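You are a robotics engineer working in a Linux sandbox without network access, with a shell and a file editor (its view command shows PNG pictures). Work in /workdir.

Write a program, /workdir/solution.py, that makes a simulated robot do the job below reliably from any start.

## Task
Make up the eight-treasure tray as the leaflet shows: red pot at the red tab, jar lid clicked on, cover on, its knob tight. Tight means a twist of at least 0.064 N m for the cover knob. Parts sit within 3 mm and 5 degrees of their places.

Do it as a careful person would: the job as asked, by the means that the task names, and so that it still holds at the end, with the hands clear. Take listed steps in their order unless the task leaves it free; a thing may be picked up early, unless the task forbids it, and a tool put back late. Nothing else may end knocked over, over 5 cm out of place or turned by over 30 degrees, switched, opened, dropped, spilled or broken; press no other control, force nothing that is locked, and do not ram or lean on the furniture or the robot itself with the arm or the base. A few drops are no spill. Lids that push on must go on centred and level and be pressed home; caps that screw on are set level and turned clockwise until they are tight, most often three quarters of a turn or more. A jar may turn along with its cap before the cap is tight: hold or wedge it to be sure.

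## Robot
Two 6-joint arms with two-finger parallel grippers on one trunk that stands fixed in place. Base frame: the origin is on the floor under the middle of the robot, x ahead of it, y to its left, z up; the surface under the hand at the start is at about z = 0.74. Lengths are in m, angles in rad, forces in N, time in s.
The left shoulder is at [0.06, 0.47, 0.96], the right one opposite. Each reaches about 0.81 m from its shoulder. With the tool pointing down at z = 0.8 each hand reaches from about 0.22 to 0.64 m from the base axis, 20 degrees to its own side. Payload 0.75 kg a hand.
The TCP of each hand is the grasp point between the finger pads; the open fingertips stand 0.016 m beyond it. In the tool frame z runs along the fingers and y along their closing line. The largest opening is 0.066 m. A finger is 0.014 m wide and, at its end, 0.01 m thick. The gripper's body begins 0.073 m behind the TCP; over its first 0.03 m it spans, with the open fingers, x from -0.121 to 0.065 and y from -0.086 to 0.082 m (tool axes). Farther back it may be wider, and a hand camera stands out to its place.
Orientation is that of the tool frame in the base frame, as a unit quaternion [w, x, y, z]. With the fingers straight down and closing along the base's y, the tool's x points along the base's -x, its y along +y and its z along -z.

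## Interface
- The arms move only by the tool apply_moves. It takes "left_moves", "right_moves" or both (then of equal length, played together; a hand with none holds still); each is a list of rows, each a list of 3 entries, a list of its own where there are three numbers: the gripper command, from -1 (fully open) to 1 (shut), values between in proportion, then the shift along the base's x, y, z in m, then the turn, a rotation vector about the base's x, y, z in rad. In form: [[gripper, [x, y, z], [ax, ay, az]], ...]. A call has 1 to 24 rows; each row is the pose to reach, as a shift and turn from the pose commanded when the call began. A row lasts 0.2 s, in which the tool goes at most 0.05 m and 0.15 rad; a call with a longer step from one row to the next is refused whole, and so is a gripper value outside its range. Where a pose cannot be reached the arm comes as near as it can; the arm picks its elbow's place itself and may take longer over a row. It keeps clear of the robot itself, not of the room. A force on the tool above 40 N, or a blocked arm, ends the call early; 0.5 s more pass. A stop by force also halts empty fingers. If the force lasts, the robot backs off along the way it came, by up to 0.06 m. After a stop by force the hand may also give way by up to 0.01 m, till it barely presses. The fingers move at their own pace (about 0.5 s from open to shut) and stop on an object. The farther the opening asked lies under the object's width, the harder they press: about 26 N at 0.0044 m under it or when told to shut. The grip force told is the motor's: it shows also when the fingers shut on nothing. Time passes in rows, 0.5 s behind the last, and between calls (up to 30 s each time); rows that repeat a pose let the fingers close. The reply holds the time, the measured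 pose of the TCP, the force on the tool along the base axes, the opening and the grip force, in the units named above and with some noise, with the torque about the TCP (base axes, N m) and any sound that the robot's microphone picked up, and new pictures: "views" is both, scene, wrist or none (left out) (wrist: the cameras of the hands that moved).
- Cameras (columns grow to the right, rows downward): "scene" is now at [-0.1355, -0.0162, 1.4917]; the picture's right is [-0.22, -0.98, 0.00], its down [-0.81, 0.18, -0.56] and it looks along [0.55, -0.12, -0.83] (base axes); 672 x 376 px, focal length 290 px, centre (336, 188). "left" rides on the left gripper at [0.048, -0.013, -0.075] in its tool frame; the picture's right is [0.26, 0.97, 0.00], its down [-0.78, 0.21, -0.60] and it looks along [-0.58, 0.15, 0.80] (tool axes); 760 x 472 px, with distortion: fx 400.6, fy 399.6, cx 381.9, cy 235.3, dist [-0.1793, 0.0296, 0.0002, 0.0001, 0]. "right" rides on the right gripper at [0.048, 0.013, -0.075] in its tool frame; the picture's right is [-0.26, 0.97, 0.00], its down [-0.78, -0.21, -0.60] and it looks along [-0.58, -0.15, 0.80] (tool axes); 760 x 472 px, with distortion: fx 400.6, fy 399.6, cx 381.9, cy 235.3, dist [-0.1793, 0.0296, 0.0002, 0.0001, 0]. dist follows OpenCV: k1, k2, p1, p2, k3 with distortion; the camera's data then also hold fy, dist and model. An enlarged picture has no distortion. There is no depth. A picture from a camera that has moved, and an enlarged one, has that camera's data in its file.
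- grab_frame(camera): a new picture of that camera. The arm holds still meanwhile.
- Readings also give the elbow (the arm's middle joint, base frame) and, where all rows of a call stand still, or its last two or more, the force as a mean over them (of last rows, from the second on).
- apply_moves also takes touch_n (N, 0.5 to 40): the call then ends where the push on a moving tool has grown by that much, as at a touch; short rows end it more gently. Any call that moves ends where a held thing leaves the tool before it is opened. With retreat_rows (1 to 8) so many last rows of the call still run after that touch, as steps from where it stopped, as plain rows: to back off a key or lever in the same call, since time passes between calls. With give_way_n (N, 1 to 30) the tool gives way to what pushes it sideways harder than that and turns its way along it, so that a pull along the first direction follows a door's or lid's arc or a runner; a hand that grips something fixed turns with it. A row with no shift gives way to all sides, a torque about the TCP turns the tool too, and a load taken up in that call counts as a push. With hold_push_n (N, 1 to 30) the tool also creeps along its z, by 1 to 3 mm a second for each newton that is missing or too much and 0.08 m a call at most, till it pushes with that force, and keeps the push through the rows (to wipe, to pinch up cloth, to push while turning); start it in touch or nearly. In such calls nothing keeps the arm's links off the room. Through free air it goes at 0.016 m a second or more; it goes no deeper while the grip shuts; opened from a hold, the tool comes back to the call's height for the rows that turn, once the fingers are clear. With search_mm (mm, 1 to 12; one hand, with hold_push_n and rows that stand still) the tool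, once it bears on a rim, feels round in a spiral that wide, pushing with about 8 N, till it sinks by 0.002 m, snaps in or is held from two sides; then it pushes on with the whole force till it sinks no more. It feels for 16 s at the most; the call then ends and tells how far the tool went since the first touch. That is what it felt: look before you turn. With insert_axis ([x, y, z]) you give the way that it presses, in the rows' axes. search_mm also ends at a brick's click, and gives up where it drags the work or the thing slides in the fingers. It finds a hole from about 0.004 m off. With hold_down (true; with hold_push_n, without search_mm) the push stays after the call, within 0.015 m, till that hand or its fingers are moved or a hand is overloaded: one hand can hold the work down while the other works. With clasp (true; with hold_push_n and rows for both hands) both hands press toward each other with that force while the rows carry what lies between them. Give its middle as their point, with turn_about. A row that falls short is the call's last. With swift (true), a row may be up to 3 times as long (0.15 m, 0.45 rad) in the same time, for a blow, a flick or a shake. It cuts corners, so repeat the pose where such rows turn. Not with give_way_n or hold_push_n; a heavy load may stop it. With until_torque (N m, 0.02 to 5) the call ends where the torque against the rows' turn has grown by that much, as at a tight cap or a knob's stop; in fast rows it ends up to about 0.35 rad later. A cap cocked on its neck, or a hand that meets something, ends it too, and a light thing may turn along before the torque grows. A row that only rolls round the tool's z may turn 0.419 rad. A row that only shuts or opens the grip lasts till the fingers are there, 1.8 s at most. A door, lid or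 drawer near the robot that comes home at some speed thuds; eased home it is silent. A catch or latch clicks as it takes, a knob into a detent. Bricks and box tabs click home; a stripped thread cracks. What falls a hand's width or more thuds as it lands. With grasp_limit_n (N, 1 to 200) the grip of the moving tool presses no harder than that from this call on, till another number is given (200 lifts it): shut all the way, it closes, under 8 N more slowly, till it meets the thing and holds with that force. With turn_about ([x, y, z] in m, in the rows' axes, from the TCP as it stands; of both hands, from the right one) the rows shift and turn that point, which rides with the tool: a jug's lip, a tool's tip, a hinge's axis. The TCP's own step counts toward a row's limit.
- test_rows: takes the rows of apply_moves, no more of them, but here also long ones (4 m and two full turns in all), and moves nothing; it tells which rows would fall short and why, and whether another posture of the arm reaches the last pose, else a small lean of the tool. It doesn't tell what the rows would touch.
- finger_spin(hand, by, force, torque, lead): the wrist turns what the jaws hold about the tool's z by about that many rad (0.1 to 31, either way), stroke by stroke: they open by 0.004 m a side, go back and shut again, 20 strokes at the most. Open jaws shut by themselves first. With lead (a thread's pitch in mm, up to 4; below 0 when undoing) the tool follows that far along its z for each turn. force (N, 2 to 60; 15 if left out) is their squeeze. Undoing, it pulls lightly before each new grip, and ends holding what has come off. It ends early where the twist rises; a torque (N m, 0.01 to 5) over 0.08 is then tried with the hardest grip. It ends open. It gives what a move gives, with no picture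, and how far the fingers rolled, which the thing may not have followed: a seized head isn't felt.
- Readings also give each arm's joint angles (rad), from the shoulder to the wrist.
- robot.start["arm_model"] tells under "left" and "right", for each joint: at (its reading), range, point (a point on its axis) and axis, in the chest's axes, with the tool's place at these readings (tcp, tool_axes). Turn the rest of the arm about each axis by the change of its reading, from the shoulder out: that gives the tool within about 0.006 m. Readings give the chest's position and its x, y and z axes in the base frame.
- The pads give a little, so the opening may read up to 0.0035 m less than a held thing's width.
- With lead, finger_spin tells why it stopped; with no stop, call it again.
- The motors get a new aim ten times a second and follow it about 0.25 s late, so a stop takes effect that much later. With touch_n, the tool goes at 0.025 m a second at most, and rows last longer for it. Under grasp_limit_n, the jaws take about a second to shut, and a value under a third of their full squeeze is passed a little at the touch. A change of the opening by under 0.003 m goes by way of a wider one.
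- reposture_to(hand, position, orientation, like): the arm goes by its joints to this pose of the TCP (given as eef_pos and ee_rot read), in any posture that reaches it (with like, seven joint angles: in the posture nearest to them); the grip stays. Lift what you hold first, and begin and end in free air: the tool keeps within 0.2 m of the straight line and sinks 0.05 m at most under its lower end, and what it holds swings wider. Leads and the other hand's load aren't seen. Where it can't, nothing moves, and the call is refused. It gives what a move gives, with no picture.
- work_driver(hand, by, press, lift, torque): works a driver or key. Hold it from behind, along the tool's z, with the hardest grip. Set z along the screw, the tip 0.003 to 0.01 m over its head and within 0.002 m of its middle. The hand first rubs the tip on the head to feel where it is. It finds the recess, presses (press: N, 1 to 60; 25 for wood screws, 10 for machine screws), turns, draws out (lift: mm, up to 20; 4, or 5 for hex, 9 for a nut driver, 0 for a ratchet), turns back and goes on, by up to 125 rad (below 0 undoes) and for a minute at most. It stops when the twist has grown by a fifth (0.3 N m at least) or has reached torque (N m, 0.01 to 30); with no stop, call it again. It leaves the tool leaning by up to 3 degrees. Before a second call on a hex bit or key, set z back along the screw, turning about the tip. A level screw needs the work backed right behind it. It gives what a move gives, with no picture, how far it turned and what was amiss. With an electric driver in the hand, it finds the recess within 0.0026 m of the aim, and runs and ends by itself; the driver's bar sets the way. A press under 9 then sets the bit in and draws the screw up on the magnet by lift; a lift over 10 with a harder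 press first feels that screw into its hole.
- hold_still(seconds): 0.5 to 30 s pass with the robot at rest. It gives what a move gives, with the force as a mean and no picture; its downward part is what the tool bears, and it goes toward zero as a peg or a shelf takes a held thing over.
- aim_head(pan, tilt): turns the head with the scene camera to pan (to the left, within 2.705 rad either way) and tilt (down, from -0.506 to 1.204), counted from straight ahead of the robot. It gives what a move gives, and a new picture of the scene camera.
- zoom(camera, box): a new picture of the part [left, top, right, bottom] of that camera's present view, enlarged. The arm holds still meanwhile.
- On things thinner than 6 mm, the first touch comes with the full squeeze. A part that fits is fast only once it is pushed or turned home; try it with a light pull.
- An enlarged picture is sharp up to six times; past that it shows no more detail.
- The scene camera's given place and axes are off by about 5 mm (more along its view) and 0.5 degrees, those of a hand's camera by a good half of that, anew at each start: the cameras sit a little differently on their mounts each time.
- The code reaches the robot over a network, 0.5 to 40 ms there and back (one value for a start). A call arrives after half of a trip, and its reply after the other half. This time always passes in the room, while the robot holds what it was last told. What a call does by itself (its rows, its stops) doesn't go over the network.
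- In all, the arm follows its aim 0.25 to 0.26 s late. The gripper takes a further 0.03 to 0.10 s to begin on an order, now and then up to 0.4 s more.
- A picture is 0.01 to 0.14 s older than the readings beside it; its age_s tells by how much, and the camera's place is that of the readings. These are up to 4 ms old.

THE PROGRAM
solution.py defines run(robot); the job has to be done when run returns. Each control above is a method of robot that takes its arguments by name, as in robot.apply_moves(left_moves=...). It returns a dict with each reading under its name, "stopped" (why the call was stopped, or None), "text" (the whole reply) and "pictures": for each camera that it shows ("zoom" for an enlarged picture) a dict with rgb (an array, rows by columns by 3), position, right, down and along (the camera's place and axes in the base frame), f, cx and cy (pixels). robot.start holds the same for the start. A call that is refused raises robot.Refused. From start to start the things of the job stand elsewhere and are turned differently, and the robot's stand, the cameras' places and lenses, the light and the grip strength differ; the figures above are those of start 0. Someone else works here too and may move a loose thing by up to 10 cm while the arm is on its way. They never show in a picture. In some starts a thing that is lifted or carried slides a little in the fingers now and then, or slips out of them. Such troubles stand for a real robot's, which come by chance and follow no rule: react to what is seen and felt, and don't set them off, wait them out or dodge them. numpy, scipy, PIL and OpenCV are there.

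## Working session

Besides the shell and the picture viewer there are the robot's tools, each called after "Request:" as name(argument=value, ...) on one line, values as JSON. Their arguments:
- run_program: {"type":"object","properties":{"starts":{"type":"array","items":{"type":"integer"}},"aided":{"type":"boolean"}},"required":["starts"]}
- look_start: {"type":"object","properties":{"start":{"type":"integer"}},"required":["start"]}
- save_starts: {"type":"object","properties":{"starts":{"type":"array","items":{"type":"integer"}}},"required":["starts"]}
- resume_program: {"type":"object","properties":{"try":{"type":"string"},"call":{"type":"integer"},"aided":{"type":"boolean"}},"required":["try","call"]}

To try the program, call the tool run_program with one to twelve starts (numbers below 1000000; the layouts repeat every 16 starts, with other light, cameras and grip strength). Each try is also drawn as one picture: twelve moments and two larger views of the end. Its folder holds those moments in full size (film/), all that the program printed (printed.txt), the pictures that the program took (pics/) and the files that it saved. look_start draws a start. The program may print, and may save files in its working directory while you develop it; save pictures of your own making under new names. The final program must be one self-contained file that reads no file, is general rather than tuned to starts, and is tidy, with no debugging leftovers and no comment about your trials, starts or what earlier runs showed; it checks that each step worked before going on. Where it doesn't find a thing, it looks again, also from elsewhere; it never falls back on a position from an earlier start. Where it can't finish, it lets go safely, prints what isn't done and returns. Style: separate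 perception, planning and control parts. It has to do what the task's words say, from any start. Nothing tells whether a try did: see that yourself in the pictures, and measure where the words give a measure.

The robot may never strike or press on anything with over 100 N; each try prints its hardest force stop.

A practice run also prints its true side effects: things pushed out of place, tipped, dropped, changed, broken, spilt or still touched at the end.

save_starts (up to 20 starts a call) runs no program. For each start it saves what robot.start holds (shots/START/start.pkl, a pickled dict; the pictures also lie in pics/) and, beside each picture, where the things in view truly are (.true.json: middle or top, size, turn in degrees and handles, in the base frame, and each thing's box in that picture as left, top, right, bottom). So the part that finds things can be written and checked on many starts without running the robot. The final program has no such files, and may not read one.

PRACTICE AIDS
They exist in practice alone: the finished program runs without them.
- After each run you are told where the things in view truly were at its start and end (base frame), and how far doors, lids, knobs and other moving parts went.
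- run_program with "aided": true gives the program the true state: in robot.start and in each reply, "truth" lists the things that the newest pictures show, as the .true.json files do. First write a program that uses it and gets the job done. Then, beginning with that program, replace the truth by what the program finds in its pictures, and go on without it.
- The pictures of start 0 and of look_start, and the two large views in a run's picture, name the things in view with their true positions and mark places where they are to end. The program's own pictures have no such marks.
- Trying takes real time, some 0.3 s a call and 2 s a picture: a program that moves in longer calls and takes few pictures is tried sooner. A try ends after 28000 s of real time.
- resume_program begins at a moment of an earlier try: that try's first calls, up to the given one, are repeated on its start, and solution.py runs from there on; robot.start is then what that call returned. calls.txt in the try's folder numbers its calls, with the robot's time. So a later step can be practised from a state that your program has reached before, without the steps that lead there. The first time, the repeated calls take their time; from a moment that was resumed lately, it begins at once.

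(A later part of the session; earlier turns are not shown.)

```bash
cd /workdir; grep -v zoom runs/013_start0/dev.txt | cut -c1-230; echo; grep -v zoom runs/013_start11/dev.txt | cut -c1-230
```

```text
left True [-1.8 -0.7  2.7  1.1 -1.9 -0.8]
right True [-2.1 -2.4  2.9  0.2  2.4  0.2]
shift [-0. -0.  0.] []
[9] take 
[9] reach tray right lean -0 [506.  -60.5   0. ] [   0.    -0.  -179.9]
[9] park 
  look001 t=29 right corr [1.1 2.1 0.6] [ 2.  -0.5  2.5] sd [0.5 0.6 0.4] tra:210/285 red:23/23 tea:147/199 yel:204/222 blu:34/36 pin:105/112 cov:14/14 jar:117/153 kno:39/40  1.0s
  look002 t=32 right corr [-0.3 -0.1 -0.7] [-0.1  0.3  0. ] sd [1.  1.  0.3] tra:121/128 tea:76/84 yel:27/33 lid:24/24  0.7s
  look003 t=34 right corr [ 0.3 -0.   0.1] [ 0.2  0.1 -0. ] sd [1.  1.  0.3] tra:72/89 tea:16/36 yel:25/31  0.3s
    settle 1.8 -> [-0.1 -0.5  1.5 -0.3 -2.   2.1] in 1
    settle 0.4 -> [-0.   0.3  0.6  0.   1.1 -3.2] in 0
  look004 t=38 right corr [0.  0.2 0.1] [ 0. -0. -0.] sd [1.  1.2 1. ] tra:61/68 tea:10/16 yel:13/18  0.5s
    take done gap 9.0 F [0.5, 1.8, 6.6]  bias [ 1.3 -0.1  0.9  2.6 -3.6 -2.3]
      tray est [516.5 -25.   -0.1] [   0.    -0.2 -179.8] true ([0.505, -0.025, 0.755], -90.0, 0, [0.74, 0.771])
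[22] let_go 
  look005 t=48 right corr [-0.3  0.2  0.2] [-0.2  0.   0.1] sd [0.9 0.8 0.3] tra:100/115 tea:67/82 lid:44/44  0.5s
    let_go done gap 24.9 F [4.0, 2.3, -0.8]  bias [ 0.8  0.4  0.7  2.1 -2.9 -2.6]
      tray est [503.  -58.9   0. ] [   0.    -0.  -179.5] true ([0.492, -0.059, 0.755], -90.0, 0, [0.74, 0.771])
[26] take 
[26] reach seed jar right lean 10 
  look006 t=54 right corr [ 0.3 -1.5  0.1] [-0.  -0.2 -0.1] sd [0.8 0.6 0.3] tra:118/151 red:201/202 pur:134/161 yel:75/81 blu:161/180 pin:203/207 gre:14/15 cov:63/66 jar:109/153 lid:46/48 AMISS ['teal pot'] 1.7s
  look007 t=57 right corr [-0.2  0.3  0.1] [ 0.  -0.2 -0. ] sd [0.7 0.5 0.3] tra:134/179 red:196/199 pur:60/71 yel:22/32 blu:159/175 pin:192/209 cov:48/50 jar:112/144 lid:43/45 AMISS ['teal pot'] 1.1s
    settle 4.8 -> [ 0.9  0.2  0.3 -1.5  1.  -5.7] in 2
    settle 1.1 -> [ 0.7  0.5  1.4  0.  -1.1 -1. ] in 0
  look008 t=64 right corr [ 0.2  0.9 -0.7] [0.  0.  0.1] sd [0.7 0.6 0.3] red:117/129 pin:208/215 jar:97/125 lid:22/23 AMISS ['tray', 'teal pot'] 0.9s
    take done gap 54.9 F [1.1, -1.2, 5.7]  bias [ 0.1  0.1  0.5 -0.8 -1.  -2.9]
      seed jar est [ 345.3 -380.5   -1. ] [-0.1 -0.   0.4] true ([0.341, -0.381, 0.763], -100.0, 0, [0.74, 0.787])
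[35] lower_in 
  look009 t=72 right corr [-0.2  0.6 -0.6] [0. 0. 0.] sd [1.5 1.2 0.1] tra:109/133 cov:27/29 jar:80/125  0.6s
  look010 t=74 right corr [ 0.2  0.2 -0.2] [ 0.  -0.1  0.1] sd [1.4 1.1 0.1] tra:93/115 cov:36/39 jar:81/125  0.5s
    settle 2.0 -> [-0.3  0.1 -2.2  4.2  0.2 -1.7] in 4
    lower_in done gap 54.8 F [-1.3, -0.2, 4.7] -1.1 bias [-0.   0.1 -0.2 -0.1 -1.7 -2.5]
      seed jar est [504.6 -57.   28.6] [  0.5  -0.1 -59.3] true ([0.5, -0.059, 0.77], -160.0, 0, [0.746, 0.793])
[48] let_go 
  look011 t=85 right corr [-0.1 -0.4  0.7] [ 0.1  0.1 -0.1] sd [0.7 0.7 0.1] tra:177/201 yel:11/12 cov:188/189 jar:103/138  0.7s
    let_go done gap 65.6 F [4.7, 4.9, -1.1]  bias [ 0.1 -0.2  0.6  0.9 -3.  -2. ]
      seed jar est [503.2 -58.7   6. ] [ -0.    0.  -56.6] true ([0.5, -0.059, 0.769], -160.0, 0, [0.746, 0.793])
   rel seed jar [ 0.3  0.4 -0. ] [  0.   -0.  122.9]
      tray est [503.4 -58.3   0. ] [   0.     0.  -179.5] true ([0.492, -0.059, 0.755], -90.0, 0, [0.74, 0.771])
[52] take 
[52] reach jar lid right lean 10 
  look012 t=89 right corr [-0.2 -0.1  0.8] [-0.1  0.2 -0. ] sd [0.8 0.7 0.6] tra:80/96 yel:221/246 lid:44/48 kno:42/43 AMISS ['teal pot'] 1.0s
  look013 t=92 right corr [-0.5  0.   0.1] [-0.   0.2  0. ] sd [0.7 0.7 0.3] tra:46/52 yel:229/248 lid:38/40 kno:27/27 AMISS ['teal pot'] 1.0s
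    settle 7.5 -> [ -6.3  -1.2 -11.  -12.1  23.9  14.7] in 4
    settle 5.9 -> [-1.   0.2  1.3  5.2  3.  -5.4] in 2
  look014 t=102 right corr [-0.1 -0.  -0.3] [ 0.  -0.   0.1] sd [0.9 0.8 0.4] tra:5/14 yel:206/233 lid:35/37  0.5s
    take done gap 55.1 F [-3.0, 0.3, 0.3]  bias [ -6.   -0.  -11.5  -4.7  22.3   2.9]
      jar lid est [ 479.9 -345.5    0. ] [ 0.2 -0.1 -5.4] true ([0.476, -0.346, 0.747], 91.0, 0, [0.74, 0.753])
[65] lower_in 
  look015 t=108 right corr [0.1 4.9 9.8] [ 1.6 -0.2 -0.9] sd [1.5 0.9 0.8] yel:20/25 cov:5/23 AMISS ['tray', 'seed jar', 'jar lid'] 1.0s

left False [0. 0. 0. 0. 0. 0.]
right True [-1.4  2.5 -5.1  0.6 -2.4 -2.5]
shift [0. 0. 0.] []
[9] take 
[9] reach seed jar right lean 5 
[9] park 
  look001 t=28 right corr [3.6 3.1 2.3] [2.3 3.4 2.6] sd [0.5 0.6 0.4] tra:268/287 red:70/71 tea:80/103 pur:31/31 yel:234/244 blu:43/53 pin:193/219 cov:29/29 jar:84/119 lid:13/13  1.4s
  look002 t=34 right corr [-0.4  6.5 -1.3] [ 0.6  0.4 -0. ] sd [0.7 0.5 0.3] tra:201/248 red:208/213 tea:169/174 pur:84/88 blu:166/181 pin:201/208 jar:123/153 lid:44/44 kno:52/53  1.0s
  look003 t=36 right corr [-0.8  0.   0.5] [0.  0.  0.2] sd [0.6 0.5 0.3] tra:96/145 red:211/214 tea:165/171 blu:130/143 pin:190/192 jar:119/152 lid:37/37 kno:28/28  0.7s
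    settle 3.6 -> [ 0.9 -0.1  0.1 -1.7 -4.4 -4.2] in 2
    settle 1.5 -> [ 0.7  0.6  0.9 -2.5 -4.2  3.4] in 2
  look004 t=44 right corr [ 0.6  0.5 -0.4] [ 0.1 -0.1 -0.1] sd [0.7 0.6 0.3] tra:22/25 red:88/89 tea:113/115 pin:179/186 jar:103/124 lid:22/22  0.5s
    take done gap 55.0 F [1.2, -0.1, 3.8]  bias [-0.9 -0.2 -0.1 -0.   0.8 -4. ]
      seed jar est [ 342.2 -469.9   -0.8] [-0.  -0.1  1. ] true ([0.334, -0.48, 0.763], -111.0, 0, [0.74, 0.787])
[22] lower_in 
  look005 t=52 right corr [ 1.6 -1.7 -0.9] [-0.   0.  -0.3] sd [1.6 0.9 0.1] tra:134/152 cov:259/260 jar:79/124  0.6s
  look006 t=54 right corr [-0.1 -0.  -0.8] [0. 0. 0.] sd [1.5 0.8 0.1] tra:143/160 cov:234/235 jar:79/124  0.4s
    settle 0.6 -> [ 0.1  0.4 -1.2  0.6 -2.4  1.9] in 0
    lower_in done gap 55.0 F [-5.2, -3.0, 0.4] -0.9 bias [-0.   0.6  2.   5.3 -3.3 -1.1]
      seed jar est [ 516.9 -114.2   26. ] [ -0.1   0.1 -29.9] true ([0.512, -0.124, 0.77], -141.0, 0, [0.746, 0.793])
[31] let_go 
  look007 t=62 right corr [-0.   0.1  0.1] [-0. -0.  0.] sd [0.8 0.6 0.2] tra:175/232 pur:0/13 cov:322/324 jar:107/142  0.6s
    let_go done gap 66.0 F [4.5, 3.6, -1.1]  bias [ 0.6  1.4  0.8  5.6 -4.2  2.2]
      seed jar est [ 516.9 -113.4    6. ] [ -0.   -0.  -32.3] true ([0.512, -0.124, 0.769], -141.0, 0, [0.746, 0.793])
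   rel seed jar [ 0.6 -0.6 -0. ] [ -0.   -0.  147.5]
      tray est [ 517.5 -114.1    0. ] [   0.     0.  -179.8] true ([0.504, -0.125, 0.755], -90.0, 0, [0.74, 0.771])
[35] take 
[35] reach jar lid right lean 5 
  look008 t=67 right corr [ 0.1 -0.1  1.4] [-0.1  0.   0.3] sd [0.8 0.6 0.4] tra:170/242 red:34/34 tea:197/210 pur:61/88 blu:76/92 jar:6/13 lid:46/48 kno:37/38 AMISS ['yellow pot'] 1.9s
  look009 t=70 right corr [ 0.2  0.4 -0.2] [ 0.1 -0.   0.1] sd [0.7 0.6 0.4] tra:48/74 tea:174/183 blu:15/25 lid:45/48 kno:38/39 AMISS ['yellow pot'] 1.3s
    settle 4.1 -> [-0.9 -0.1 -0.3  0.2  1.4 -1.6] in 1
    settle 0.9 -> [ 0.7  0.5  0.2  4.5  1.  -0. ] in 0
  look010 t=75 right corr [ 0.3  0.7 -0.7] [ 0.   0.  -0.1] sd [0.7 0.6 0.3] tea:154/161 lid:33/37 kno:27/27 AMISS ['yellow pot'] 0.8s
    take done gap 54.9 F [0.2, 0.2, 1.6]  bias [ 0.1  1.3  0.8  3.8 -0.9  0.3]
      jar lid est [ 471.2 -466.1   -0.9] [ 0.1 -0.   2.1] true ([0.463, -0.477, 0.746], -165.0, 0, [0.74, 0.752])
[44] lower_in 
  look011 t=82 right corr [ 1.9 -1.5 -0.7] [ 0.1 -0.1 -0.1] sd [1.1 0.8 0.2] tra:117/156 cov:434/446 lid:36/37 AMISS ['seed jar'] 1.5s
  look012 t=85 right corr [-0.1  0.1  0.2] [-0.  0.  0.] sd [1.1 0.7 0.1] tra:126/151 cov:360/369 lid:34/37 AMISS ['seed jar'] 1.2s
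    settle 1.2 -> [-0.1  0.5 -0.1  2.4 -0.9 -1.5] in 3
    lower_in done gap 54.9 F [-5.2, -4.7, 3.8] 1.6 bias [ 0.3  0.9  0.2  4.1 -3.4 -2.1]
      jar lid est [ 518.9 -115.8   59.6] [ -0.1   0.1 -14.6] true ([0.513, -0.124, 0.795], 178.0, 5, [0.785, 0.804])
F 3 [-0.4 -0.5 -1.6  0.8 -1.4 -0.6] [3.8, 4.7, 7.4] 0.0549
F 6 [-0.4 -0.5 -1.6  0.8 -1.4 -0.6] [-0.6, 1.5, 6.5] 0.0549
F 9 [-0.5 -0.5 -1.8 -0.1  3.  -3.5] [-1.0, 0.2, 8.8] 0.0549
F 12 [-0.6 -0.6 -2.  -1.9  8.9 -1.5] [-2.0, -0.5, 9.1] 0.0549
F 15 [-1.4 -1.4 -1.8  1.5  4.1 -2.4] [6.3, 5.7, 9.0] 0.0549
[61] let_go 
  look013 t=101 right corr [ 0.9 -0.  -0.4] [-0.  -0.1  0. ] sd [0.7 0.5 0.2] tra:198/234 pur:17/17 cov:513/521 jar:2/24 lid:43/48  0.9s
    let_go done gap 66.0 F [2.3, 2.6, -1.4]  bias [ 0.2  0.8  0.1  3.3 -2.4 -1.9]
      jar lid est [ 517.7 -114.4   46. ] [  0.   -0.  -14.3] true ([0.511, -0.125, 0.793], 177.0, 0, [0.787, 0.799])
   rel jar lid [ 0.8 -1.9  0. ] [ -0.  -0. 165.]
      tray est [ 518.5 -114.9    0. ] [   0.     0.  -179.3] true ([0.504, -0.126, 0.755], -90.0, 0, [0.74, 0.771])
[65] take 
[65] reach red pot right lean -0 
  look014 t=104 right corr [ 0.2 -0.5  0.2] [ 0.1 -0.1 -0.3] sd [0.7 0.6 0.3] tra:157/178 red:124/143 tea:13/36 ora:16/17 pur:145/150 blu:136/141 gre:155/173 cov:179/182  1.1s
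  look015 t=107 right corr [-1.  -1.   0.3] [-0.1  0.1  0.4] sd [0.7 0.6 0.2] tra:99/129 red:118/124 pur:137/142 blu:121/130 gre:28/37 cov:68/68  0.8s
    settle 2.3 -> [-0.3  0.2  0.1 -1.  -0.8 -0.6] in 3
    settle 1.2 -> [-0.1  0.3 -0.2 -1.1 -1.2 -0.7] in 1
  look016 t=114 right corr [-0.2 -0.4  0.3] [-0.1  0.   0. ] sd [0.7 0.7 0.5] tra:35/42 red:100/105 pur:39/41 blu:101/105  0.6s
    take done gap 24.9 F [-1.3, -2.1, 0.2]  bias [-0.2  0.3  0.5  1.7  0.1  1.7]
      red pot est [ 331.2 -214.5    1.1] [ 0.4  0.1 -3.9] true ([0.324, -0.223, 0.766], -95.0, 0, [0.74, 0.791])
[76] lower_in 
  look017 t=120 right corr [-0.   0.9 -0.2] [0.2 0.1 0. ] sd [0.8 0.7 0.2] tra:89/122 red:91/105 blu:131/158 cov:227/228 jar:0/13 lid:28/28  1.1s
  look018 t=123 right corr [-0.  -0.  -0.6] [ 0.   0.1 -0.1] sd [0.7 0.6 0.2] tra:84/138 red:98/105 blu:119/139 cov:164/164 jar:0/13 lid:25/26  0.8s
    settle 1.3 -> [ 0.2  0.4  0.1  0.5  0.7 -0.8] in 2
    lower_in done gap 24.9 F [-1.2, -0.3, 4.0] 0.3 bias [-0.2  1.4  1.1  3.9 -3.4 -1.5]
      red pot est [ 450.1 -116.    35.1] [0.4 0.3 1.1] true ([0.441, -0.126, 0.772], -90.0, 0, [0.746, 0.798])
[87] let_go 
  look019 t=132 right corr [ 0.1  0.1 -0.4] [-0.  -0.1 -0. ] sd [0.6 0.5 0.2] tra:163/214 red:94/110 ora:17/27 blu:160/177 cov:413/456 jar:0/15 lid:24/28  0.8s
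    let_go done gap 40.0 F [2.8, 3.7, -1.6]  bias [-0.5  1.2  0.   3.8 -3.  -3.4]
      red pot est [ 447.2 -116.     6. ] [ 0.  -0.   0.7] true ([0.441, -0.126, 0.771], -90.0, 0, [0.746, 0.797])
   rel red pot [-0.8 -0.2  0. ] [-0.  0. -0.]
      tray est [ 518.3 -114.9    0. ] [   0.     0.  -179.3] true ([0.504, -0.126, 0.755], -90.0, 0, [0.74, 0.771])
[91] take 
[91] reach teal pot right lean -5 
  look020 t=140 right corr [0.8 1.1 0.5] [ 0.1  0.1 -0.2] sd [0.9 0.9 0.4] tea:123/160 pin:186/205 AMISS ['yellow pot'] 0.9s
  look021 t=142 right corr [-0.1  0.2  0.5] [ 0.  -0.  -0.1] sd [0.8 0.9 0.2] tea:148/167 pin:195/212 AMISS ['yellow pot'] 0.7s
    settle 2.5 -> [ 0.2 -0.9 -0.5 -2.7 -2.6 -1.8] in 2
    settle 1.6 -> [ 0.5 -0.4  0.2  1.8 -1.  -1.4] in 2
  look022 t=149 right corr [ 0.  -0.1 -0.1] [-0. -0.  0.] sd [0.9 0.9 0.8] tea:111/136 pin:76/146 AMISS ['yellow pot'] 0.6s
    take done gap 24.9 F [3.5, 0.8, -1.0]  bias [ 0.5  0.2  0.8 -0.  -1.  -2.8]
      teal pot est [ 447.4 -339.7    0.4] [-0.4 -0.1 18.2] true ([0.44, -0.349, 0.766], -72.0, 0, [0.74, 0.791])
[103] lower_in 
  look023 t=155 right corr [ 0.1 -0.9 -0.3] [-0.4 -0.1  0. ] sd [1.2 1.1 0.4] tra:45/57 red:36/46 tea:95/136 pin:64/72 lid:18/29 AMISS ['yellow pot', 'cover knob'] 1.6s
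  look024 t=158 right corr [-0.1  0.   0.1] [-0.  0. -0.] sd [1.1 1.  0.3] tra:42/56 red:37/49 tea:94/136 pin:51/52 lid:17/22 AMISS ['yellow pot', 'cover knob'] 1.3s
    settle 1.6 -> [ 0.7  0.2 -0.1  2.2 -3.8 -0.8] in 4
    lower_in done gap 24.9 F [-0.9, -0.2, 5.1] 0.3 bias [ 0.6  0.8  1.5  1.9 -3.7 -1.3]
      teal pot est [ 469.4 -165.4   37.2] [-0.1 -0.1 45.4] true ([0.463, -0.175, 0.772], -45.0, 0, [0.746, 0.797])
[116] let_go 
  look025 t=170 right corr [-0.1  0.2 -0.7] [ 0.1 -0.   0. ] sd [0.7 0.7 0.2] tra:95/159 red:71/71 tea:122/129 pin:112/119 jar:0/17 lid:26/33 kno:51/83 AMISS ['yellow pot'] 1.3s
    let_go done gap 39.9 F [0.9, 0.2, -2.3]  bias [ 0.1 -0.2 -0.3  0.7 -1.3 -2.1]
      teal pot est [ 468.6 -165.8    6. ] [-0.  -0.  45.2] true ([0.463, -0.175, 0.771], -45.0, 0, [0.746, 0.797])
   rel teal pot [ 0.3 -0.1  0. ] [-0.   0.  -0.2]
      tray est [ 517.6 -115.9    0. ] [   0.     0.  -179.6] true ([0.504, -0.126, 0.755], -90.0, 0, [0.74, 0.771])
[120] take 
[120] reach orange pot left lean -0 [410.3  34.5   0. ] [  0.   0. 120.]
[120] park 
  look026 t=180 left corr [ 6.2  8.  -3.3] [-0.6  0.8 -0.1] sd [0.5 0.6 0.4] tra:62/82 red:109/109 tea:22/22 ora:216/226 pur:20/28 gre:59/59 cov:579/635  1.2s
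  look027 t=183 left corr [ 2.5 -0.7 -1. ] [-0.4 -0.2 -0.3] sd [1.2 1.  0.3] ora:165/205 gre:25/34 cov:82/130  0.5s
  look028 t=185 left corr [-0.6  0.2 -0.4] [-0.   0.2  0.1] sd [1.1 1.  0.2] ora:160/198 gre:19/25 cov:36/52  0.5s
    settle 2.5 -> [ 0.2  0.4  0.6  2.7  0.1 -7.1] in 1
    settle 0.8 -> [ 0.2 -0.7  0.5 -1.2  3.  -4.8] in 0
  look029 t=189 left corr [-0.2  0.1  0. ] [ 0. -0. -0.] sd [1.2 1.1 0.9] ora:148/170 cov:25/25  0.5s
    take done gap 25.2 F [0.0, 1.0, 3.5]  bias [-1.5 -1.3  0.2 -0.5  0.1  0.2]
      orange pot est [332.3 258.9  -0.1] [  0.2   0.3 -70.6] true ([0.329, 0.25, 0.766], -161.0, 0, [0.74, 0.791])
  call 134 apply_moves stopped in row 2 (left hand): the held thing left the tool; the commanded pose is now the measured one ['stopped in row 2 (left hand): the held thing left the tool; the commanded pose is now the measured one
```

View /workdir/runs/013_start0/film.png

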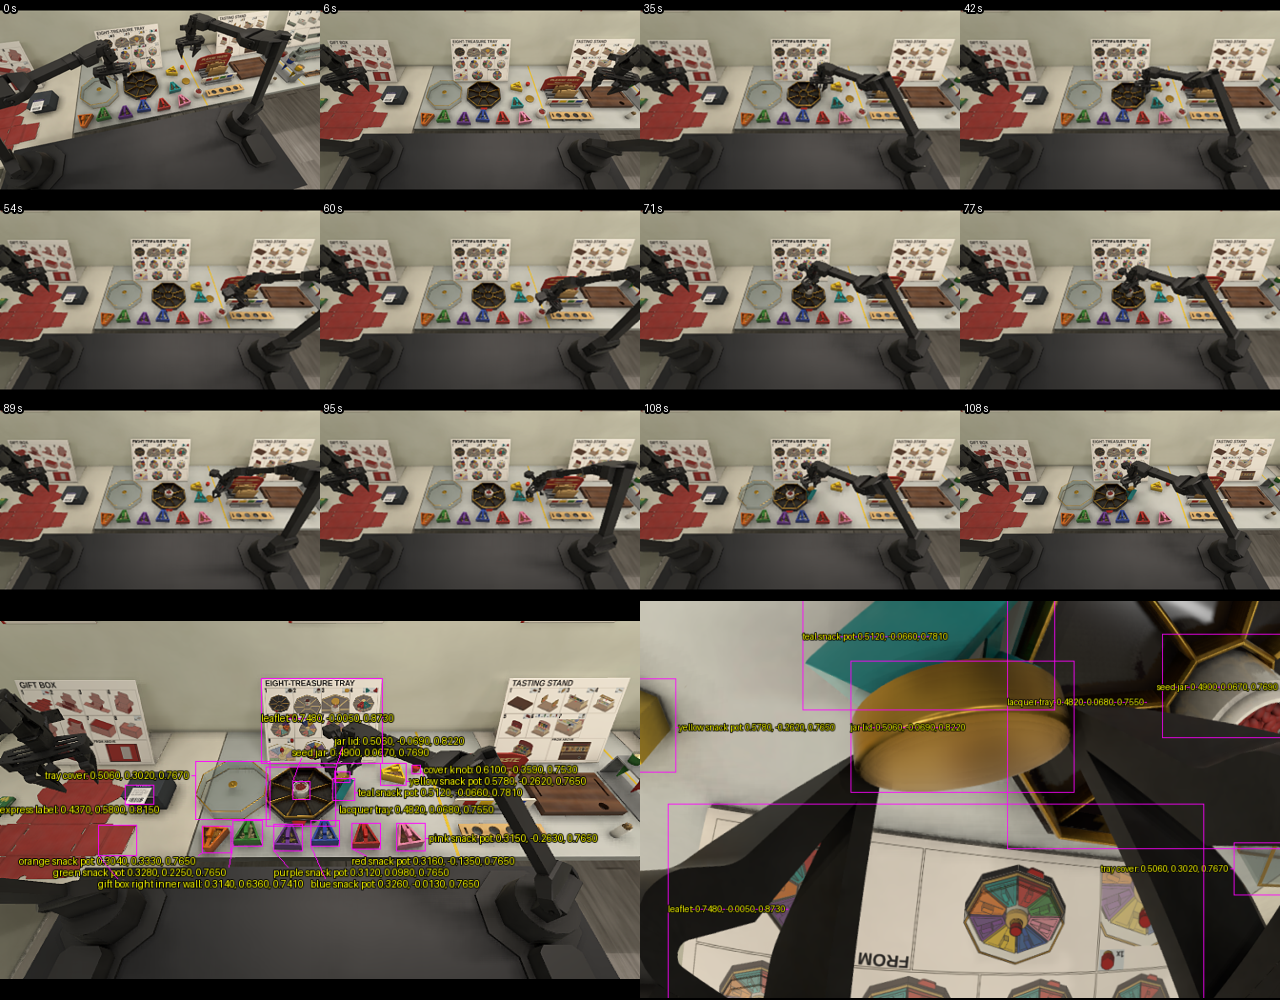

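```bash
cd /workdir && grep -v zoom runs/013_start4/dev.txt | cut -c1-200 | head -12; echo; grep -v "zoom\|  look\|take $\|tray est" runs/013_start9/dev.txt | cut -c1-170; grep look runs/013_start9/dev.txt | tail -7 | cut -c1-250;  grep -c AMISS runs/013_start9/dev.txt
```

```text
left True [-2.2  0.   1.5  1.1 -1.4 -3.5]
right True [ 1.1 -0.5 -4.5 -2.4 -0.1  4.1]
shift [0. 0. 0.] []
[9] take 
[9] reach seed jar right lean -0 [ 458. -112.    0.] [ 0.  0. 45.]
[9] park 
  look001 t=28 right corr [ 9.1 -1.  -2.9] [-2.6 -2.2  1.4] sd [0.6 0.8 0.5] tra:81/85 red:177/177 tea:218/218 yel:213/213 blu:196/204 pin:161/200 jar:65/94 lid:48/48 kno:85/87  1.3s
  look002 t=31 right corr [1.6 2.3 0.8] [-0.   0.1  0. ] sd [0.7 0.7 0.6] tra:62/63 red:25/26 tea:107/107 yel:214/223 jar:122/153 lid:27/27 kno:84/86  0.6s
  look003 t=33 right corr [ 0.4 -0.   0.3] [-0.1  0.   0.1] sd [0.6 0.7 0.5] tea:80/80 yel:216/225 jar:112/151 lid:26/26 kno:86/88  0.5s
    settle 4.0 -> [ 0.9  0.2  0.4  1.9 -5.8  1. ] in 1
    settle 0.4 -> [ 0.3  0.3 -0.2  0.1  1.7 -1.9] in 0
  look004 t=38 right corr [ 0.4 -0.  -0.3] [ 0.1 -0.1 -0.1] sd [0.7 0.7 0.6] tea:74/76 yel:99/108 jar:94/124 lid:16/16 kno:28/29  0.4s

left True [ 1.6 -2.5 -3.1  1.  -2.  -1.2]
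right True [-5.  -0.1  5.2 -0.3 -0.6  1.8]
shift [-0.  0.  0.] []
[9] reach tray left lean -0 [522.7  56.4   0. ] [  -0.    -0.  -179.9]
[9] park 
    settle 2.4 -> [ 0.1 -0.2 -0.3  2.4  1.1 -1.3] in 2
    settle 1.5 -> [ 1.4 -0.4  1.1 -4.1 -6.1 -3. ] in 2
    take done gap 8.9 F [5.0, -4.2, 0.6]  bias [-0.3 -0.9  0.7 -1.1 -4.7  2.1]
[25] let_go 
    let_go done gap 24.9 F [-0.7, 0.3, -1.4]  bias [ 0.2 -0.3  0.3  0.1 -3.1 -1.1]
[29] reach seed jar right lean 35 
[29] park 
    settle 3.5 -> [ 0.2  0.3  0.8 -0.5  1.4  0.8] in 3
    settle 2.2 -> [ 0.3  0.7  0.3  2.6 -0.5 -1.2] in 1
    take done gap 54.9 F [-0.7, -0.8, 0.2]  bias [-1.  -0.6 -0.5 -1.2  0.6 -4.6]
      seed jar est [ 338.8 -279.9    0.8] [-0.4  0.3 -5.9] true ([0.354, -0.282, 0.764], -93.0, 0, [0.741, 0.788])
[44] lower_in 
    settle 1.6 -> [ 0.8  0.8  2.7  4.3 -3.5  0.6] in 4
    lower_in done gap 54.9 F [-2.4, -3.1, 2.6] 9.6 bias [-0.9  2.1  5.   8.6 -5.   0.9]
      seed jar est [521.5  55.7  26.8] [   0.1   -0.2 -120. ] true ([0.537, 0.056, 0.78], 153.0, 1, [0.756, 0.804])
[58] let_go 
    let_go done gap 66.0 F [4.4, 5.1, -1.5]  bias [-1.   1.7  3.8  6.1 -2.1 -0. ]
      seed jar est [521.9  56.1   6. ] [   0.     0.  -120.3] true ([0.537, 0.053, 0.769], 153.0, 0, [0.746, 0.793])
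   rel seed jar [-0.4  0.6 -0. ] [-0.  -0.  59.8]
[62] reach jar lid right lean 40 
    settle 2.3 -> [ 0.6  0.3 -0.5  1.1 -1.   3.6] in 3
    settle 0.4 -> [-0.2 -0.3 -0.5  0.1 -0.8  2.6] in 0
    take done gap 55.4 F [-5.0, -2.7, 1.5]  bias [-1.3  1.  -1.   5.1  1.1 -1. ]
      jar lid est [ 583.9 -316.1   -0.2] [-0.  -0.1  1.9] true ([0.599, -0.318, 0.746], -102.0, 0, [0.74, 0.752])
[73] lower_in 
    settle 3.5 -> [-0.9 -0.4 -0.8 -3.3  5.4  0.2] in 4
    lower_in done gap 55.4 F [-4.8, -5.4, 2.1] 5.0 bias [ 0.9  0.2  2.3  3.4 -3.4 -1.2]
      jar lid est [522.4  59.6  60.7] [ -0.3  -0.9 120.3] true ([0.539, 0.055, 0.799], 16.0, 1, [0.792, 0.805])
F 3 [-1.4 -0.5 -0.8 -2.2  8.6 -2.3] [2.6, 2.2, 5.6] 0.0554
F 6 [ -2.4  -1.9  -5.9 -17.2  12.4   5. ] [-3.2, -4.3, 7.3] 0.0554
F 9 [ -3.5  -2.6  -6.  -20.3  15.4   5.4] [2.5, 4.1, 4.7] 0.0555
F 12 [ -3.3  -2.9  -5.9 -22.4  11.9   6.2] [0.4, -1.0, 13.2] 0.0555
  call 91 apply_moves None ['heard: snap']
F 15 [ -3.3  -3.1  -6.6 -23.   12.5   7.6] [2.0, 2.2, 13.9] 0.0555
[92] let_go 
    let_go done gap 66.1 F [4.3, 4.7, -1.2]  bias [ 0.9 -0.   2.4  2.6 -1.2 -2.8]
      jar lid est [520.6  53.8  46. ] [ -0.   -0.  120.4] true ([0.535, 0.052, 0.792], 16.0, 0, [0.786, 0.798])
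   rel jar lid [ 1.1  1.4 -0. ] [  0.   -0.  -59.6]
[96] reach red pot left lean 20 
[96] park 
    settle 1.4 -> [-0.7 -0.   0.2 -0.7  3.6  1.1] in 4
    settle 2.1 -> [-0.3 -0.5  1.3 -3.   0.3 -1.4] in 2
    take done gap 24.9 F [2.7, -3.3, -0.2]  bias [ 0.8 -0.   1.2 -2.8 -1.9  0.9]
      red pot est [362.  -77.7   2. ] [-0.9 -0.2 -0.1] true ([0.377, -0.079, 0.767], -90.0, 0, [0.741, 0.793])
[111] lower_in 
    settle 2.1 -> [-0.  -0.1 -0.6  0.7 -0.7  0.5] in 2
    lower_in done gap 24.9 F [-0.4, 0.1, 4.1] 0.8 bias [ 0.4 -0.5  1.8 -3.1 -3.6  0.6]
      red pot est [452.7  54.   38.8] [-0.3 -0.5 -0.2] true ([0.466, 0.053, 0.772], -91.0, 0, [0.746, 0.798])
[122] let_go 
    let_go done gap 39.7 F [5.0, -2.7, -0.5]  bias [ 0.6 -0.9  1.4 -1.1 -3.7 -1. ]
      red pot est [450.9  53.7   6. ] [-0.   0.  -0.2] true ([0.466, 0.053, 0.771], -91.0, 0, [0.746, 0.797])
   rel red pot [ 0.5 -1.   0. ] [-0.   0.  -0.1]
[126] reach teal pot right lean 20 
[126] park 
    settle 2.1 -> [ 0.4 -0.2  0.   0.5 -2.2 -2.1] in 1
    settle 1.4 -> [-0.5  0.1 -0.5  1.5 -2.2  1.4] in 1
    take done gap 11.2 F [-3.3, -2.1, 1.5]  bias [-0.4 -0.1  0.6  0.6 -0.9 -3.9]
      teal pot est [ 474.5 -179.4    0.2] [ 0.   0.2 11.6] true ([0.489, -0.181, 0.766], -78.0, 0, [0.74, 0.791])
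[136] lower_in 
    settle 1.3 -> [-0.1  0.2 -0.2 -1.   2.8  2.1] in 4
    lower_in done gap 11.2 F [0.0, 0.8, 3.1] 0.2 bias [ 0.6  1.3  3.3  4.3 -3.4 -5.1]
      teal pot est [472.3   6.8  36.8] [-0.1 -0.2 44.2] true ([0.487, 0.003, 0.772], -46.0, 0, [0.746, 0.797])
[149] let_go 
    let_go done gap 27.9 F [3.7, 4.3, -0.5]  bias [-0.3  0.8  2.1  2.2  0.4 -2.1]
      teal pot est [472.    4.5   6. ] [ 0.  -0.  44.2] true ([0.487, 0.003, 0.771], -46.0, 0, [0.746, 0.797])
   rel teal pot [-0.1 -1.   0. ] [-0.   0.  -0.2]
[153] reach orange pot left lean 50 
[153] park 
    settle 3.6 -> [ 0.5 -0.4  1.  -5.6  2.   1.2] in 1
    settle 1.5 -> [-1.8  2.2 -0.3  3.  -0.2  5.2] in 2
    take done gap 25.1 F [0.0, 0.2, -0.2]  bias [-0.9  0.7 -0.2 -1.6  4.2 -0.8]
      orange pot est [319.2 381.9   0.8] [ -0.4  -0.2 155.7] true ([0.335, 0.378, 0.766], 65.0, 0, [0.74, 0.791])
[164] lower_in 
    settle 1.0 -> [ 0.1 -0.4  0.4 -0.  -3.7 -0.8] in 1
    lower_in done gap 25.1 F [-5.0, 4.3, 2.9] 1.9 bias [-0.4 -1.   1.9 -5.3 -1.5  0.8]
      orange pot est [520.8 -11.1  35. ] [ 0.5  0.2 89.5] true ([0.537, -0.017, 0.772], 0.0, 1, [0.746, 0.798])
[174] let_go 
    let_go done gap 40.0 F [4.2, -6.2, -1.9]  bias [ 0.1 -0.9  1.8 -5.9  0.6  1.2]
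      orange pot est [522.6 -14.9   6. ] [-0.  -0.  89.6] true ([0.537, -0.018, 0.771], 0.0, 0, [0.746, 0.797])
   rel orange pot [-0.9 -1.5  0. ] [-0.   0.  -0.1]
[178] reach purple pot left lean 40 
    settle 2.4 -> [ 0.1 -0.7  1.8 -1.1 -5.4 -4.1] in 1
    settle 1.7 -> [ 0.3  0.6 -0.5 -1.7  0.7 -2.6] in 1
    take done gap 10.9 F [-2.8, 1.6, 0.4]  bias [ 0.5  1.3 -0.6  3.5 -2.1  1.7]
      purple pot est [353.8 151.2   0.1] [0.5 0.2 9. ] true ([0.369, 0.15, 0.766], -81.0, 0, [0.74, 0.791])
[190] lower_in 
    settle 1.1 -> [-0.2 -0.4  0.1 -0.6  1.5  0.4] in 4
    lower_in done gap 10.9 F [-5.5, 5.2, 2.3] -0.0 bias [ 0.7  0.3  1.9 -0.5 -3.2  1.1]
      purple pot est [569.8   6.7  36.7] [  0.    0.1 134.9] true ([0.585, 0.004, 0.772], 45.0, 1, [0.746, 0.798])
[204] let_go 
    let_go done gap 27.7 F [5.3, -2.9, -1.4]  bias [ 0.6 -0.1  2.1 -1.  -5.8  0.4]
      purple pot est [570.7   5.3   6. ] [ -0.   0. 135.] true ([0.586, 0.004, 0.771], 45.0, 0, [0.746, 0.797])
   rel purple pot [-0.3  0.3 -0. ] [0.  0.  0.3]
[208] reach yellow pot right lean 25 [ 423.5 -108.2    0. ] [  0.   0. 150.]
[208] park 
    settle 1.6 -> [ 0.8 -0.1  1.2  1.  -3.  -1. ] in 3
    settle 2.6 -> [ 0.8 -0.2 -1.1 -1.3 -2.8  2. ] in 2
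    take done gap 24.7 F [-5.5, -2.7, 1.8]  bias [-0.6  0.   0.1 -2.4  0.2 -3.2]
      yellow pot est [ 598.9 -159.4    0.1] [ -0.1   0.  156.7] true ([0.612, -0.163, 0.766], 66.0, 0, [0.74, 0.791])
[225] let_go 
    let_go done gap 39.9 F [2.3, 2.9, -1.9]  bias [-0.3  0.2  1.5  1.6 -2.8 -3. ]
      yellow pot est [ 423.  -108.5   -0. ] [ -0.   -0.  149.5] true ([0.438, -0.11, 0.765], 59.0, 0, [0.74, 0.791])
[229] reach yellow pot left lean 45 
[229] park 
    settle 2.6 -> [-0.2 -0.7 -0.1 -4.   4.8  1.2] in 1
    settle 2.8 -> [-0.8  0.8 -0.3  4.8  3.6  1. ] in 2
    take done gap 11.0 F [2.4, -2.9, -0.6]  bias [0.  0.1 0.9 0.7 2.6 2.7]
      yellow pot est [ 423.  -109.4   -0.2] [ -0.5   0.3 149.3] true ([0.437, -0.111, 0.766], 59.0, 0, [0.74, 0.791])
[241] lower_in 
    settle 1.7 -> [ 1.6 -1.   4.5 -2.5 -4.8 -0.4] in 4
    lower_in done gap 11.0 F [-2.9, 1.9, 1.7] 2.2 bias [ 0.4 -0.9  3.4 -8.5 -1.1  2.3]
      yellow pot est [591.8  54.9  37.9] [ -0.4   0.1 179.9] true ([0.608, 0.052, 0.772], 90.0, 0, [0.746, 0.798])
[254] let_go 
    let_go done gap 27.9 F [4.2, -4.4, -1.3]  bias [ 0.1 -0.2  1.8 -4.6  1.   3.1]
      yellow pot est [593.5  53.5   6. ] [ -0.   -0.  179.8] true ([0.608, 0.052, 0.771], 90.0, 0, [0.746, 0.797])
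   rel yellow pot [-0.9  1.5  0. ] [0.  0.  0.1]
[258] reach blue pot left lean 20 
    settle 2.6 -> [-1.1 -0.3  0.2  1.6 -0.4 -4.3] in 1
    settle 1.6 -> [ 0.8  0.7 -0.4 -0.5  1.1  2.5] in 2
    take done gap 24.7 F [1.5, -0.8, -1.2]  bias [ 0.1 -0.6  0.8 -0.9 -1.8 -4.5]
      blue pot est [334.   30.7   0.3] [  -0.3   -0.  -173.5] true ([0.348, 0.029, 0.766], 97.0, 0, [0.74, 0.792])
[269] lower_in 
    settle 0.6 -> [-0.  -0.1 -1.3  0.8 -3.7  7.1] in 0
    lower_in done gap 24.7 F [1.1, -0.7, 5.8] 1.3 bias [ 1.  -0.4  2.8 -3.7 -5.6 -0. ]
      blue pot est [569.  102.9  35.3] [  -0.3    0.  -135.5] true ([0.587, 0.103, 0.772], 135.0, 1, [0.745, 0.798])
[278] let_go 
    let_go done gap 40.0 F [5.3, -3.4, -0.9]  bias [-0.2 -0.5  2.2  0.2 -4.1  0.9]
      blue pot est [571.2 102.8   6. ] [   0.    -0.  -135.6] true ([0.587, 0.103, 0.771], 135.0, 0, [0.746, 0.797])
   rel blue pot [0.3 0.9 0. ] [ 0.   0.  -0.2]
[282] reach pink pot right lean -0 [347.9  -7.2   0. ] [  0.   0. -75.]
[282] park 
    settle 1.9 -> [ 0.8 -0.   0.1  1.2 -0.6 -4.9] in 1
    settle 1.8 -> [-0.  -0.2  0.2 -0.9  0.9  3.3] in 2
    take done gap 24.9 F [1.6, 2.1, 0.2]  bias [-0.2  0.4  0.1  2.3  0.5 -2.6]
      pink pot est [ 365.6 -177.8    0. ] [0.2 0.1 0.8] true ([0.38, -0.18, 0.765], -89.0, 0, [0.74, 0.791])
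[297] let_go 
    let_go done gap 40.0 F [3.3, 5.3, -0.2]  bias [-0.3  1.2  0.7  4.4 -1.9 -0.7]
      pink pot est [348.1  -6.9  -0. ] [  0.   -0.  -75.2] true ([0.364, -0.008, 0.765], -165.0, 0, [0.74, 0.791])
[301] reach pink pot left lean 5 
[301] park 
    settle 1.3 -> [ 0.9  0.7  0.1  2.  -0.3 -4.5] in 1
    settle 0.5 -> [-0.4  0.1 -0.9  1.4  0.   1.2] in 0
    take done gap 24.9 F [-1.6, 1.6, 3.5]  bias [-0.  -1.5  2.  -2.1 -2.4  1.1]
      pink pot est [348.8  -6.8  -0. ] [  0.5  -0.3 -75. ] true ([0.364, -0.008, 0.765], -165.0, 0, [0.74, 0.791])
[310] lower_in 
    settle 1.2 -> [-0.1 -0.3  1.1 -1.7 -1.3  2.2] in 1
    lower_in done gap 24.9 F [-1.6, -0.4, 5.1] 1.1 bias [ 1.1 -0.7  2.  -1.3 -3.6  1.8]
      pink pot est [521.2 122.8  36.7] [  0.    0.1 -90.2] true ([0.538, 0.124, 0.772], 180.0, 0, [0.746, 0.797])
[320] let_go 
    let_go done gap 40.1 F [5.8, -3.3, -1.0]  bias [ 0.6 -0.4  1.5  0.6 -3.  -0.9]
      pink pot est [522.1 124.    6. ] [  0.    0.  -90.2] true ([0.538, 0.124, 0.771], 180.0, 0, [0.746, 0.797])
   rel pink pot [-0.1  1.3  0. ] [ 0.   0.  -0.2]
[324] reach green pot left lean -5 
    settle 2.0 -> [ 0.2 -0.4  0.4 -5.3 -1.9  2.9] in 1
    settle 1.2 -> [ 0.4  0.2 -0.2  1.   3.7 -2.7] in 1
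    take done gap 24.9 F [2.9, -1.7, 0.0]  bias [ 0.  -0.6  0.5 -0.9 -1.5  1.7]
      green pot est [353.9 264.9   0.5] [-0.8  0.1 -4.7] true ([0.369, 0.265, 0.766], -95.0, 0, [0.74, 0.791])
[333] lower_in 
    settle 1.1 -> [ 0.6  1.2 -0.3 -0.1  0.1  1.7] in 4
    lower_in done gap 24.9 F [0.6, 0.4, 6.7] 1.1 bias [ 0.6 -0.9  1.5 -4.4 -3.2  2.8]
      green pot est [470.3 103.2  36.3] [  0.3  -0.1 -45.3] true ([0.487, 0.103, 0.772], -135.0, 1, [0.746, 0.799])
[346] let_go 
    let_go done gap 40.0 F [-0.8, 1.0, -1.3]  bias [-0.1 -0.6 -0.  -4.  -3.   2.2]
      green pot est [469.6 103.5   6. ] [ -0.    0.  -44.5] true ([0.487, 0.103, 0.771], -135.0, 0, [0.746, 0.797])
   rel green pot [0.3 0.1 0. ] [0.  0.  0.8]
[350] reach cover left lean 20 
    settle 1.5 -> [-0.9 -0.1  0.5  0.2 -1.  -0.1] in 1
    settle 0.6 -> [ 0.   0.4  0.2  6.5  1.6 -5.9] in 0
    take done gap 4.8 F [0.7, 0.3, 5.8]  bias [ 0.7 -0.4  1.2 -1.2 -4.3  0.2]
      cover est [539.8 299.4   0.3] [ 0.2  0.  -1.6] true ([0.556, 0.299, 0.767], -91.0, 0, [0.74, 0.794])
[358] lower_in 
    settle 9.1 -> [-0.8 -0.9  0.9 -3.6  2.2  1.4] in 4
    lower_in done gap 4.9 F [-5.5, 3.3, 5.4] 10.0 bias [  2.2  -2.    7.9 -10.1 -14.6  -0.1]
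      cover est [520.5  54.6  46.3] [ 0.2 -0.  -0.4] true ([0.543, 0.047, 0.8], -98.0, 5, [0.758, 0.841])
[371] let_go 
  look076 t=546 left corr [ 0.1 -0.  -0.4] [ 0.1 -0.1 -0.1] sd [0.8 0.8 0.2] tra:65/80 red:133/138 tea:64/64 pur:133/137 yel:147/147 blu:83/85 pin:84/86 gre:97/123 AMISS ['jar lid'] 2.1s
  look077 t=552 left corr [-0.4  1.5  0.6] [ 0.2 -0.2 -0.4] sd [1.2 0.8 0.1] tra:55/66 ora:15/17 pur:13/13 pin:114/119 gre:53/65 cov:342/343 lid:5/13  1.5s
  look078 t=555 left corr [-0.3  0.7  0.1] [-0. -0. -0.] sd [0.8 0.4 0.1] pin:59/59 cov:269/286 AMISS ['tray'] 1.4s
  look079 t=560 left corr [-0.3  0.1 -0.2] [0.  0.  0.1] sd [0.7 0.7 0.5] pur:34/39 yel:52/54 blu:64/74 pin:79/79 cov:183/194 kno:1/17 AMISS ['tray'] 1.8s
  look080 t=568 left corr [-0.1 -0.7 -1. ] [-0.2  0.   0.1] sd [1.4 1.5 0.2] tea:34/34 ora:157/159 pur:71/73 yel:60/62 blu:151/153 pin:80/90 cov:183/194 AMISS ['jar lid'] 2.7s
  look081 t=572 left corr [-0.2  0.3 -0.2] [0. 0. 0.] sd [1.4 1.5 1.1] tra:5/14 cov:188/194 AMISS ['teal pot', 'orange pot', 'purple pot', 'blue pot', 'pink pot', 'seed jar', 'jar lid'] 1.6s
  look082 t=585 left corr [ 0.  0. -0.] [ 0. -0.  0.] sd [1.8 1.8 2.4] jar:0/16 AMISS ['tray', 'teal pot', 'orange pot', 'purple pot', 'yellow pot', 'blue pot', 'pink pot', 'cover', 'jar lid'] 1.5s
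23
```

```bash
cd /workdir && cat > dev/lk.py <<'E'
import sys,cv2,numpy as np
d=sys.argv[1]; ims=[cv2.imread('/workdir/runs/%s/look%03d.jpg'%(d,int(i))) for i in sys.argv[2:]]
if len(ims)%2: ims.append(0*ims[0])
cv2.imwrite('/workdir/tmp/a.png',np.vstack([np.hstack(ims[k:k+2]) for k in range(0,len(ims),2)]))
E
python3 dev/lk.py 013_start9 78 79 80 81; grep look runs/013_start9/dev.txt | sed -n 6,22p | cut -c1-250
```

```text
  look006 t=65 right corr [-19.1   3.3   3.1] [3.1 1.1 2.8] sd [0.5 0.6 0.3] tra:149/198 red:133/149 tea:215/220 pur:65/77 yel:225/229 blu:125/132 pin:170/187 jar:118/152 lid:24/24 kno:86/87  1.3s
  look007 t=74 right corr [-3.1 -1.4 -3.7] [0.6 0.  0. ] sd [1.  0.9 0.3] red:75/83 tea:11/11 blu:29/32 pin:132/143 jar:109/158  0.7s
  look008 t=76 right corr [0.6 0.4 1.1] [-0.  -0.  -0.2] sd [1.1 0.8 0.2] red:55/57 blu:6/12 pin:128/154 jar:112/127  0.6s
  look009 t=84 right corr [-1.   0.5 -0.6] [-0.   0.1  0.1] sd [1.2 1.  0.4] pin:59/61 jar:120/128  0.3s
  look010 t=95 right corr [ 1.7 -2.1  1.9] [ 0.1 -0.6 -0.1] sd [1.4 0.9 0.1] tra:90/94 cov:93/96 jar:90/128  0.8s
  look011 t=97 right corr [-0.1 -0.5 -0.4] [ 0.1 -0.1  0. ] sd [1.3 0.8 0.1] tra:82/88 cov:75/86 jar:85/128  0.4s
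  look012 t=110 right corr [-0.3  0.9  0.5] [-0.2  0.1 -0.1] sd [0.8 0.7 0.1] tra:186/213 cov:214/275 jar:115/137  0.9s
  look013 t=116 right corr [-2.  -1.2  0.6] [-0.1  0.4 -0.4] sd [1.2 1.3 0.7] lid:48/48  0.3s
  look014 t=118 right corr [-0.7 -0.2 -0.6] [-0.   0.2  0. ] sd [1.1 1.1 0.2] lid:35/39 kno:32/33  0.3s
  look015 t=124 right corr [ 0.  0. -0.] [ 0.  0. -0.] sd [1.4 1.4 1.3] lid:34/36  0.2s
  look016 t=133 right corr [ 1.9 -0.2  0.2] [ 0.2 -0.6 -0.1] sd [1.  0.8 0.2] tra:76/87 gre:3/13 cov:232/279 jar:24/48 lid:35/36  0.8s
  look017 t=135 right corr [-0.8  0.9 -0.6] [0.  0.1 0.1] sd [1.  0.7 0.2] tra:69/82 cov:220/274 lid:36/36 AMISS ['seed jar'] 1.2s
  look018 t=153 right corr [1.2 0.9 0.5] [-0.  -0.1  0.2] sd [0.7 0.6 0.2] tra:160/197 pur:17/26 gre:61/73 cov:277/364 jar:8/23 lid:45/48  1.0s
  look019 t=165 left corr [ 1.  -0.5  0.6] [-0.3  0.1 -0.1] sd [0.7 0.7 0.4] tra:62/88 red:154/173 tea:14/20 yel:129/136 pin:180/184  0.7s
  look020 t=168 left corr [-0.4  0.1 -0.6] [ 0. -0.  0.] sd [0.7 0.7 0.2] tra:38/40 red:101/140 yel:76/80 pin:159/173  0.6s
  look021 t=176 left corr [-0.1  0.2  0.3] [-0.1 -0.1  0. ] sd [0.7 0.7 0.5] tra:20/21 red:85/121 yel:25/32 pin:89/95  0.5s
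  look022 t=183 left corr [-0.5 -0.1  0.2] [ 0.1  0.1 -0.1] sd [0.7 0.7 0.3] tra:78/87 red:86/121 tea:189/194 blu:114/135 jar:0/15 lid:34/35  0.8s
```

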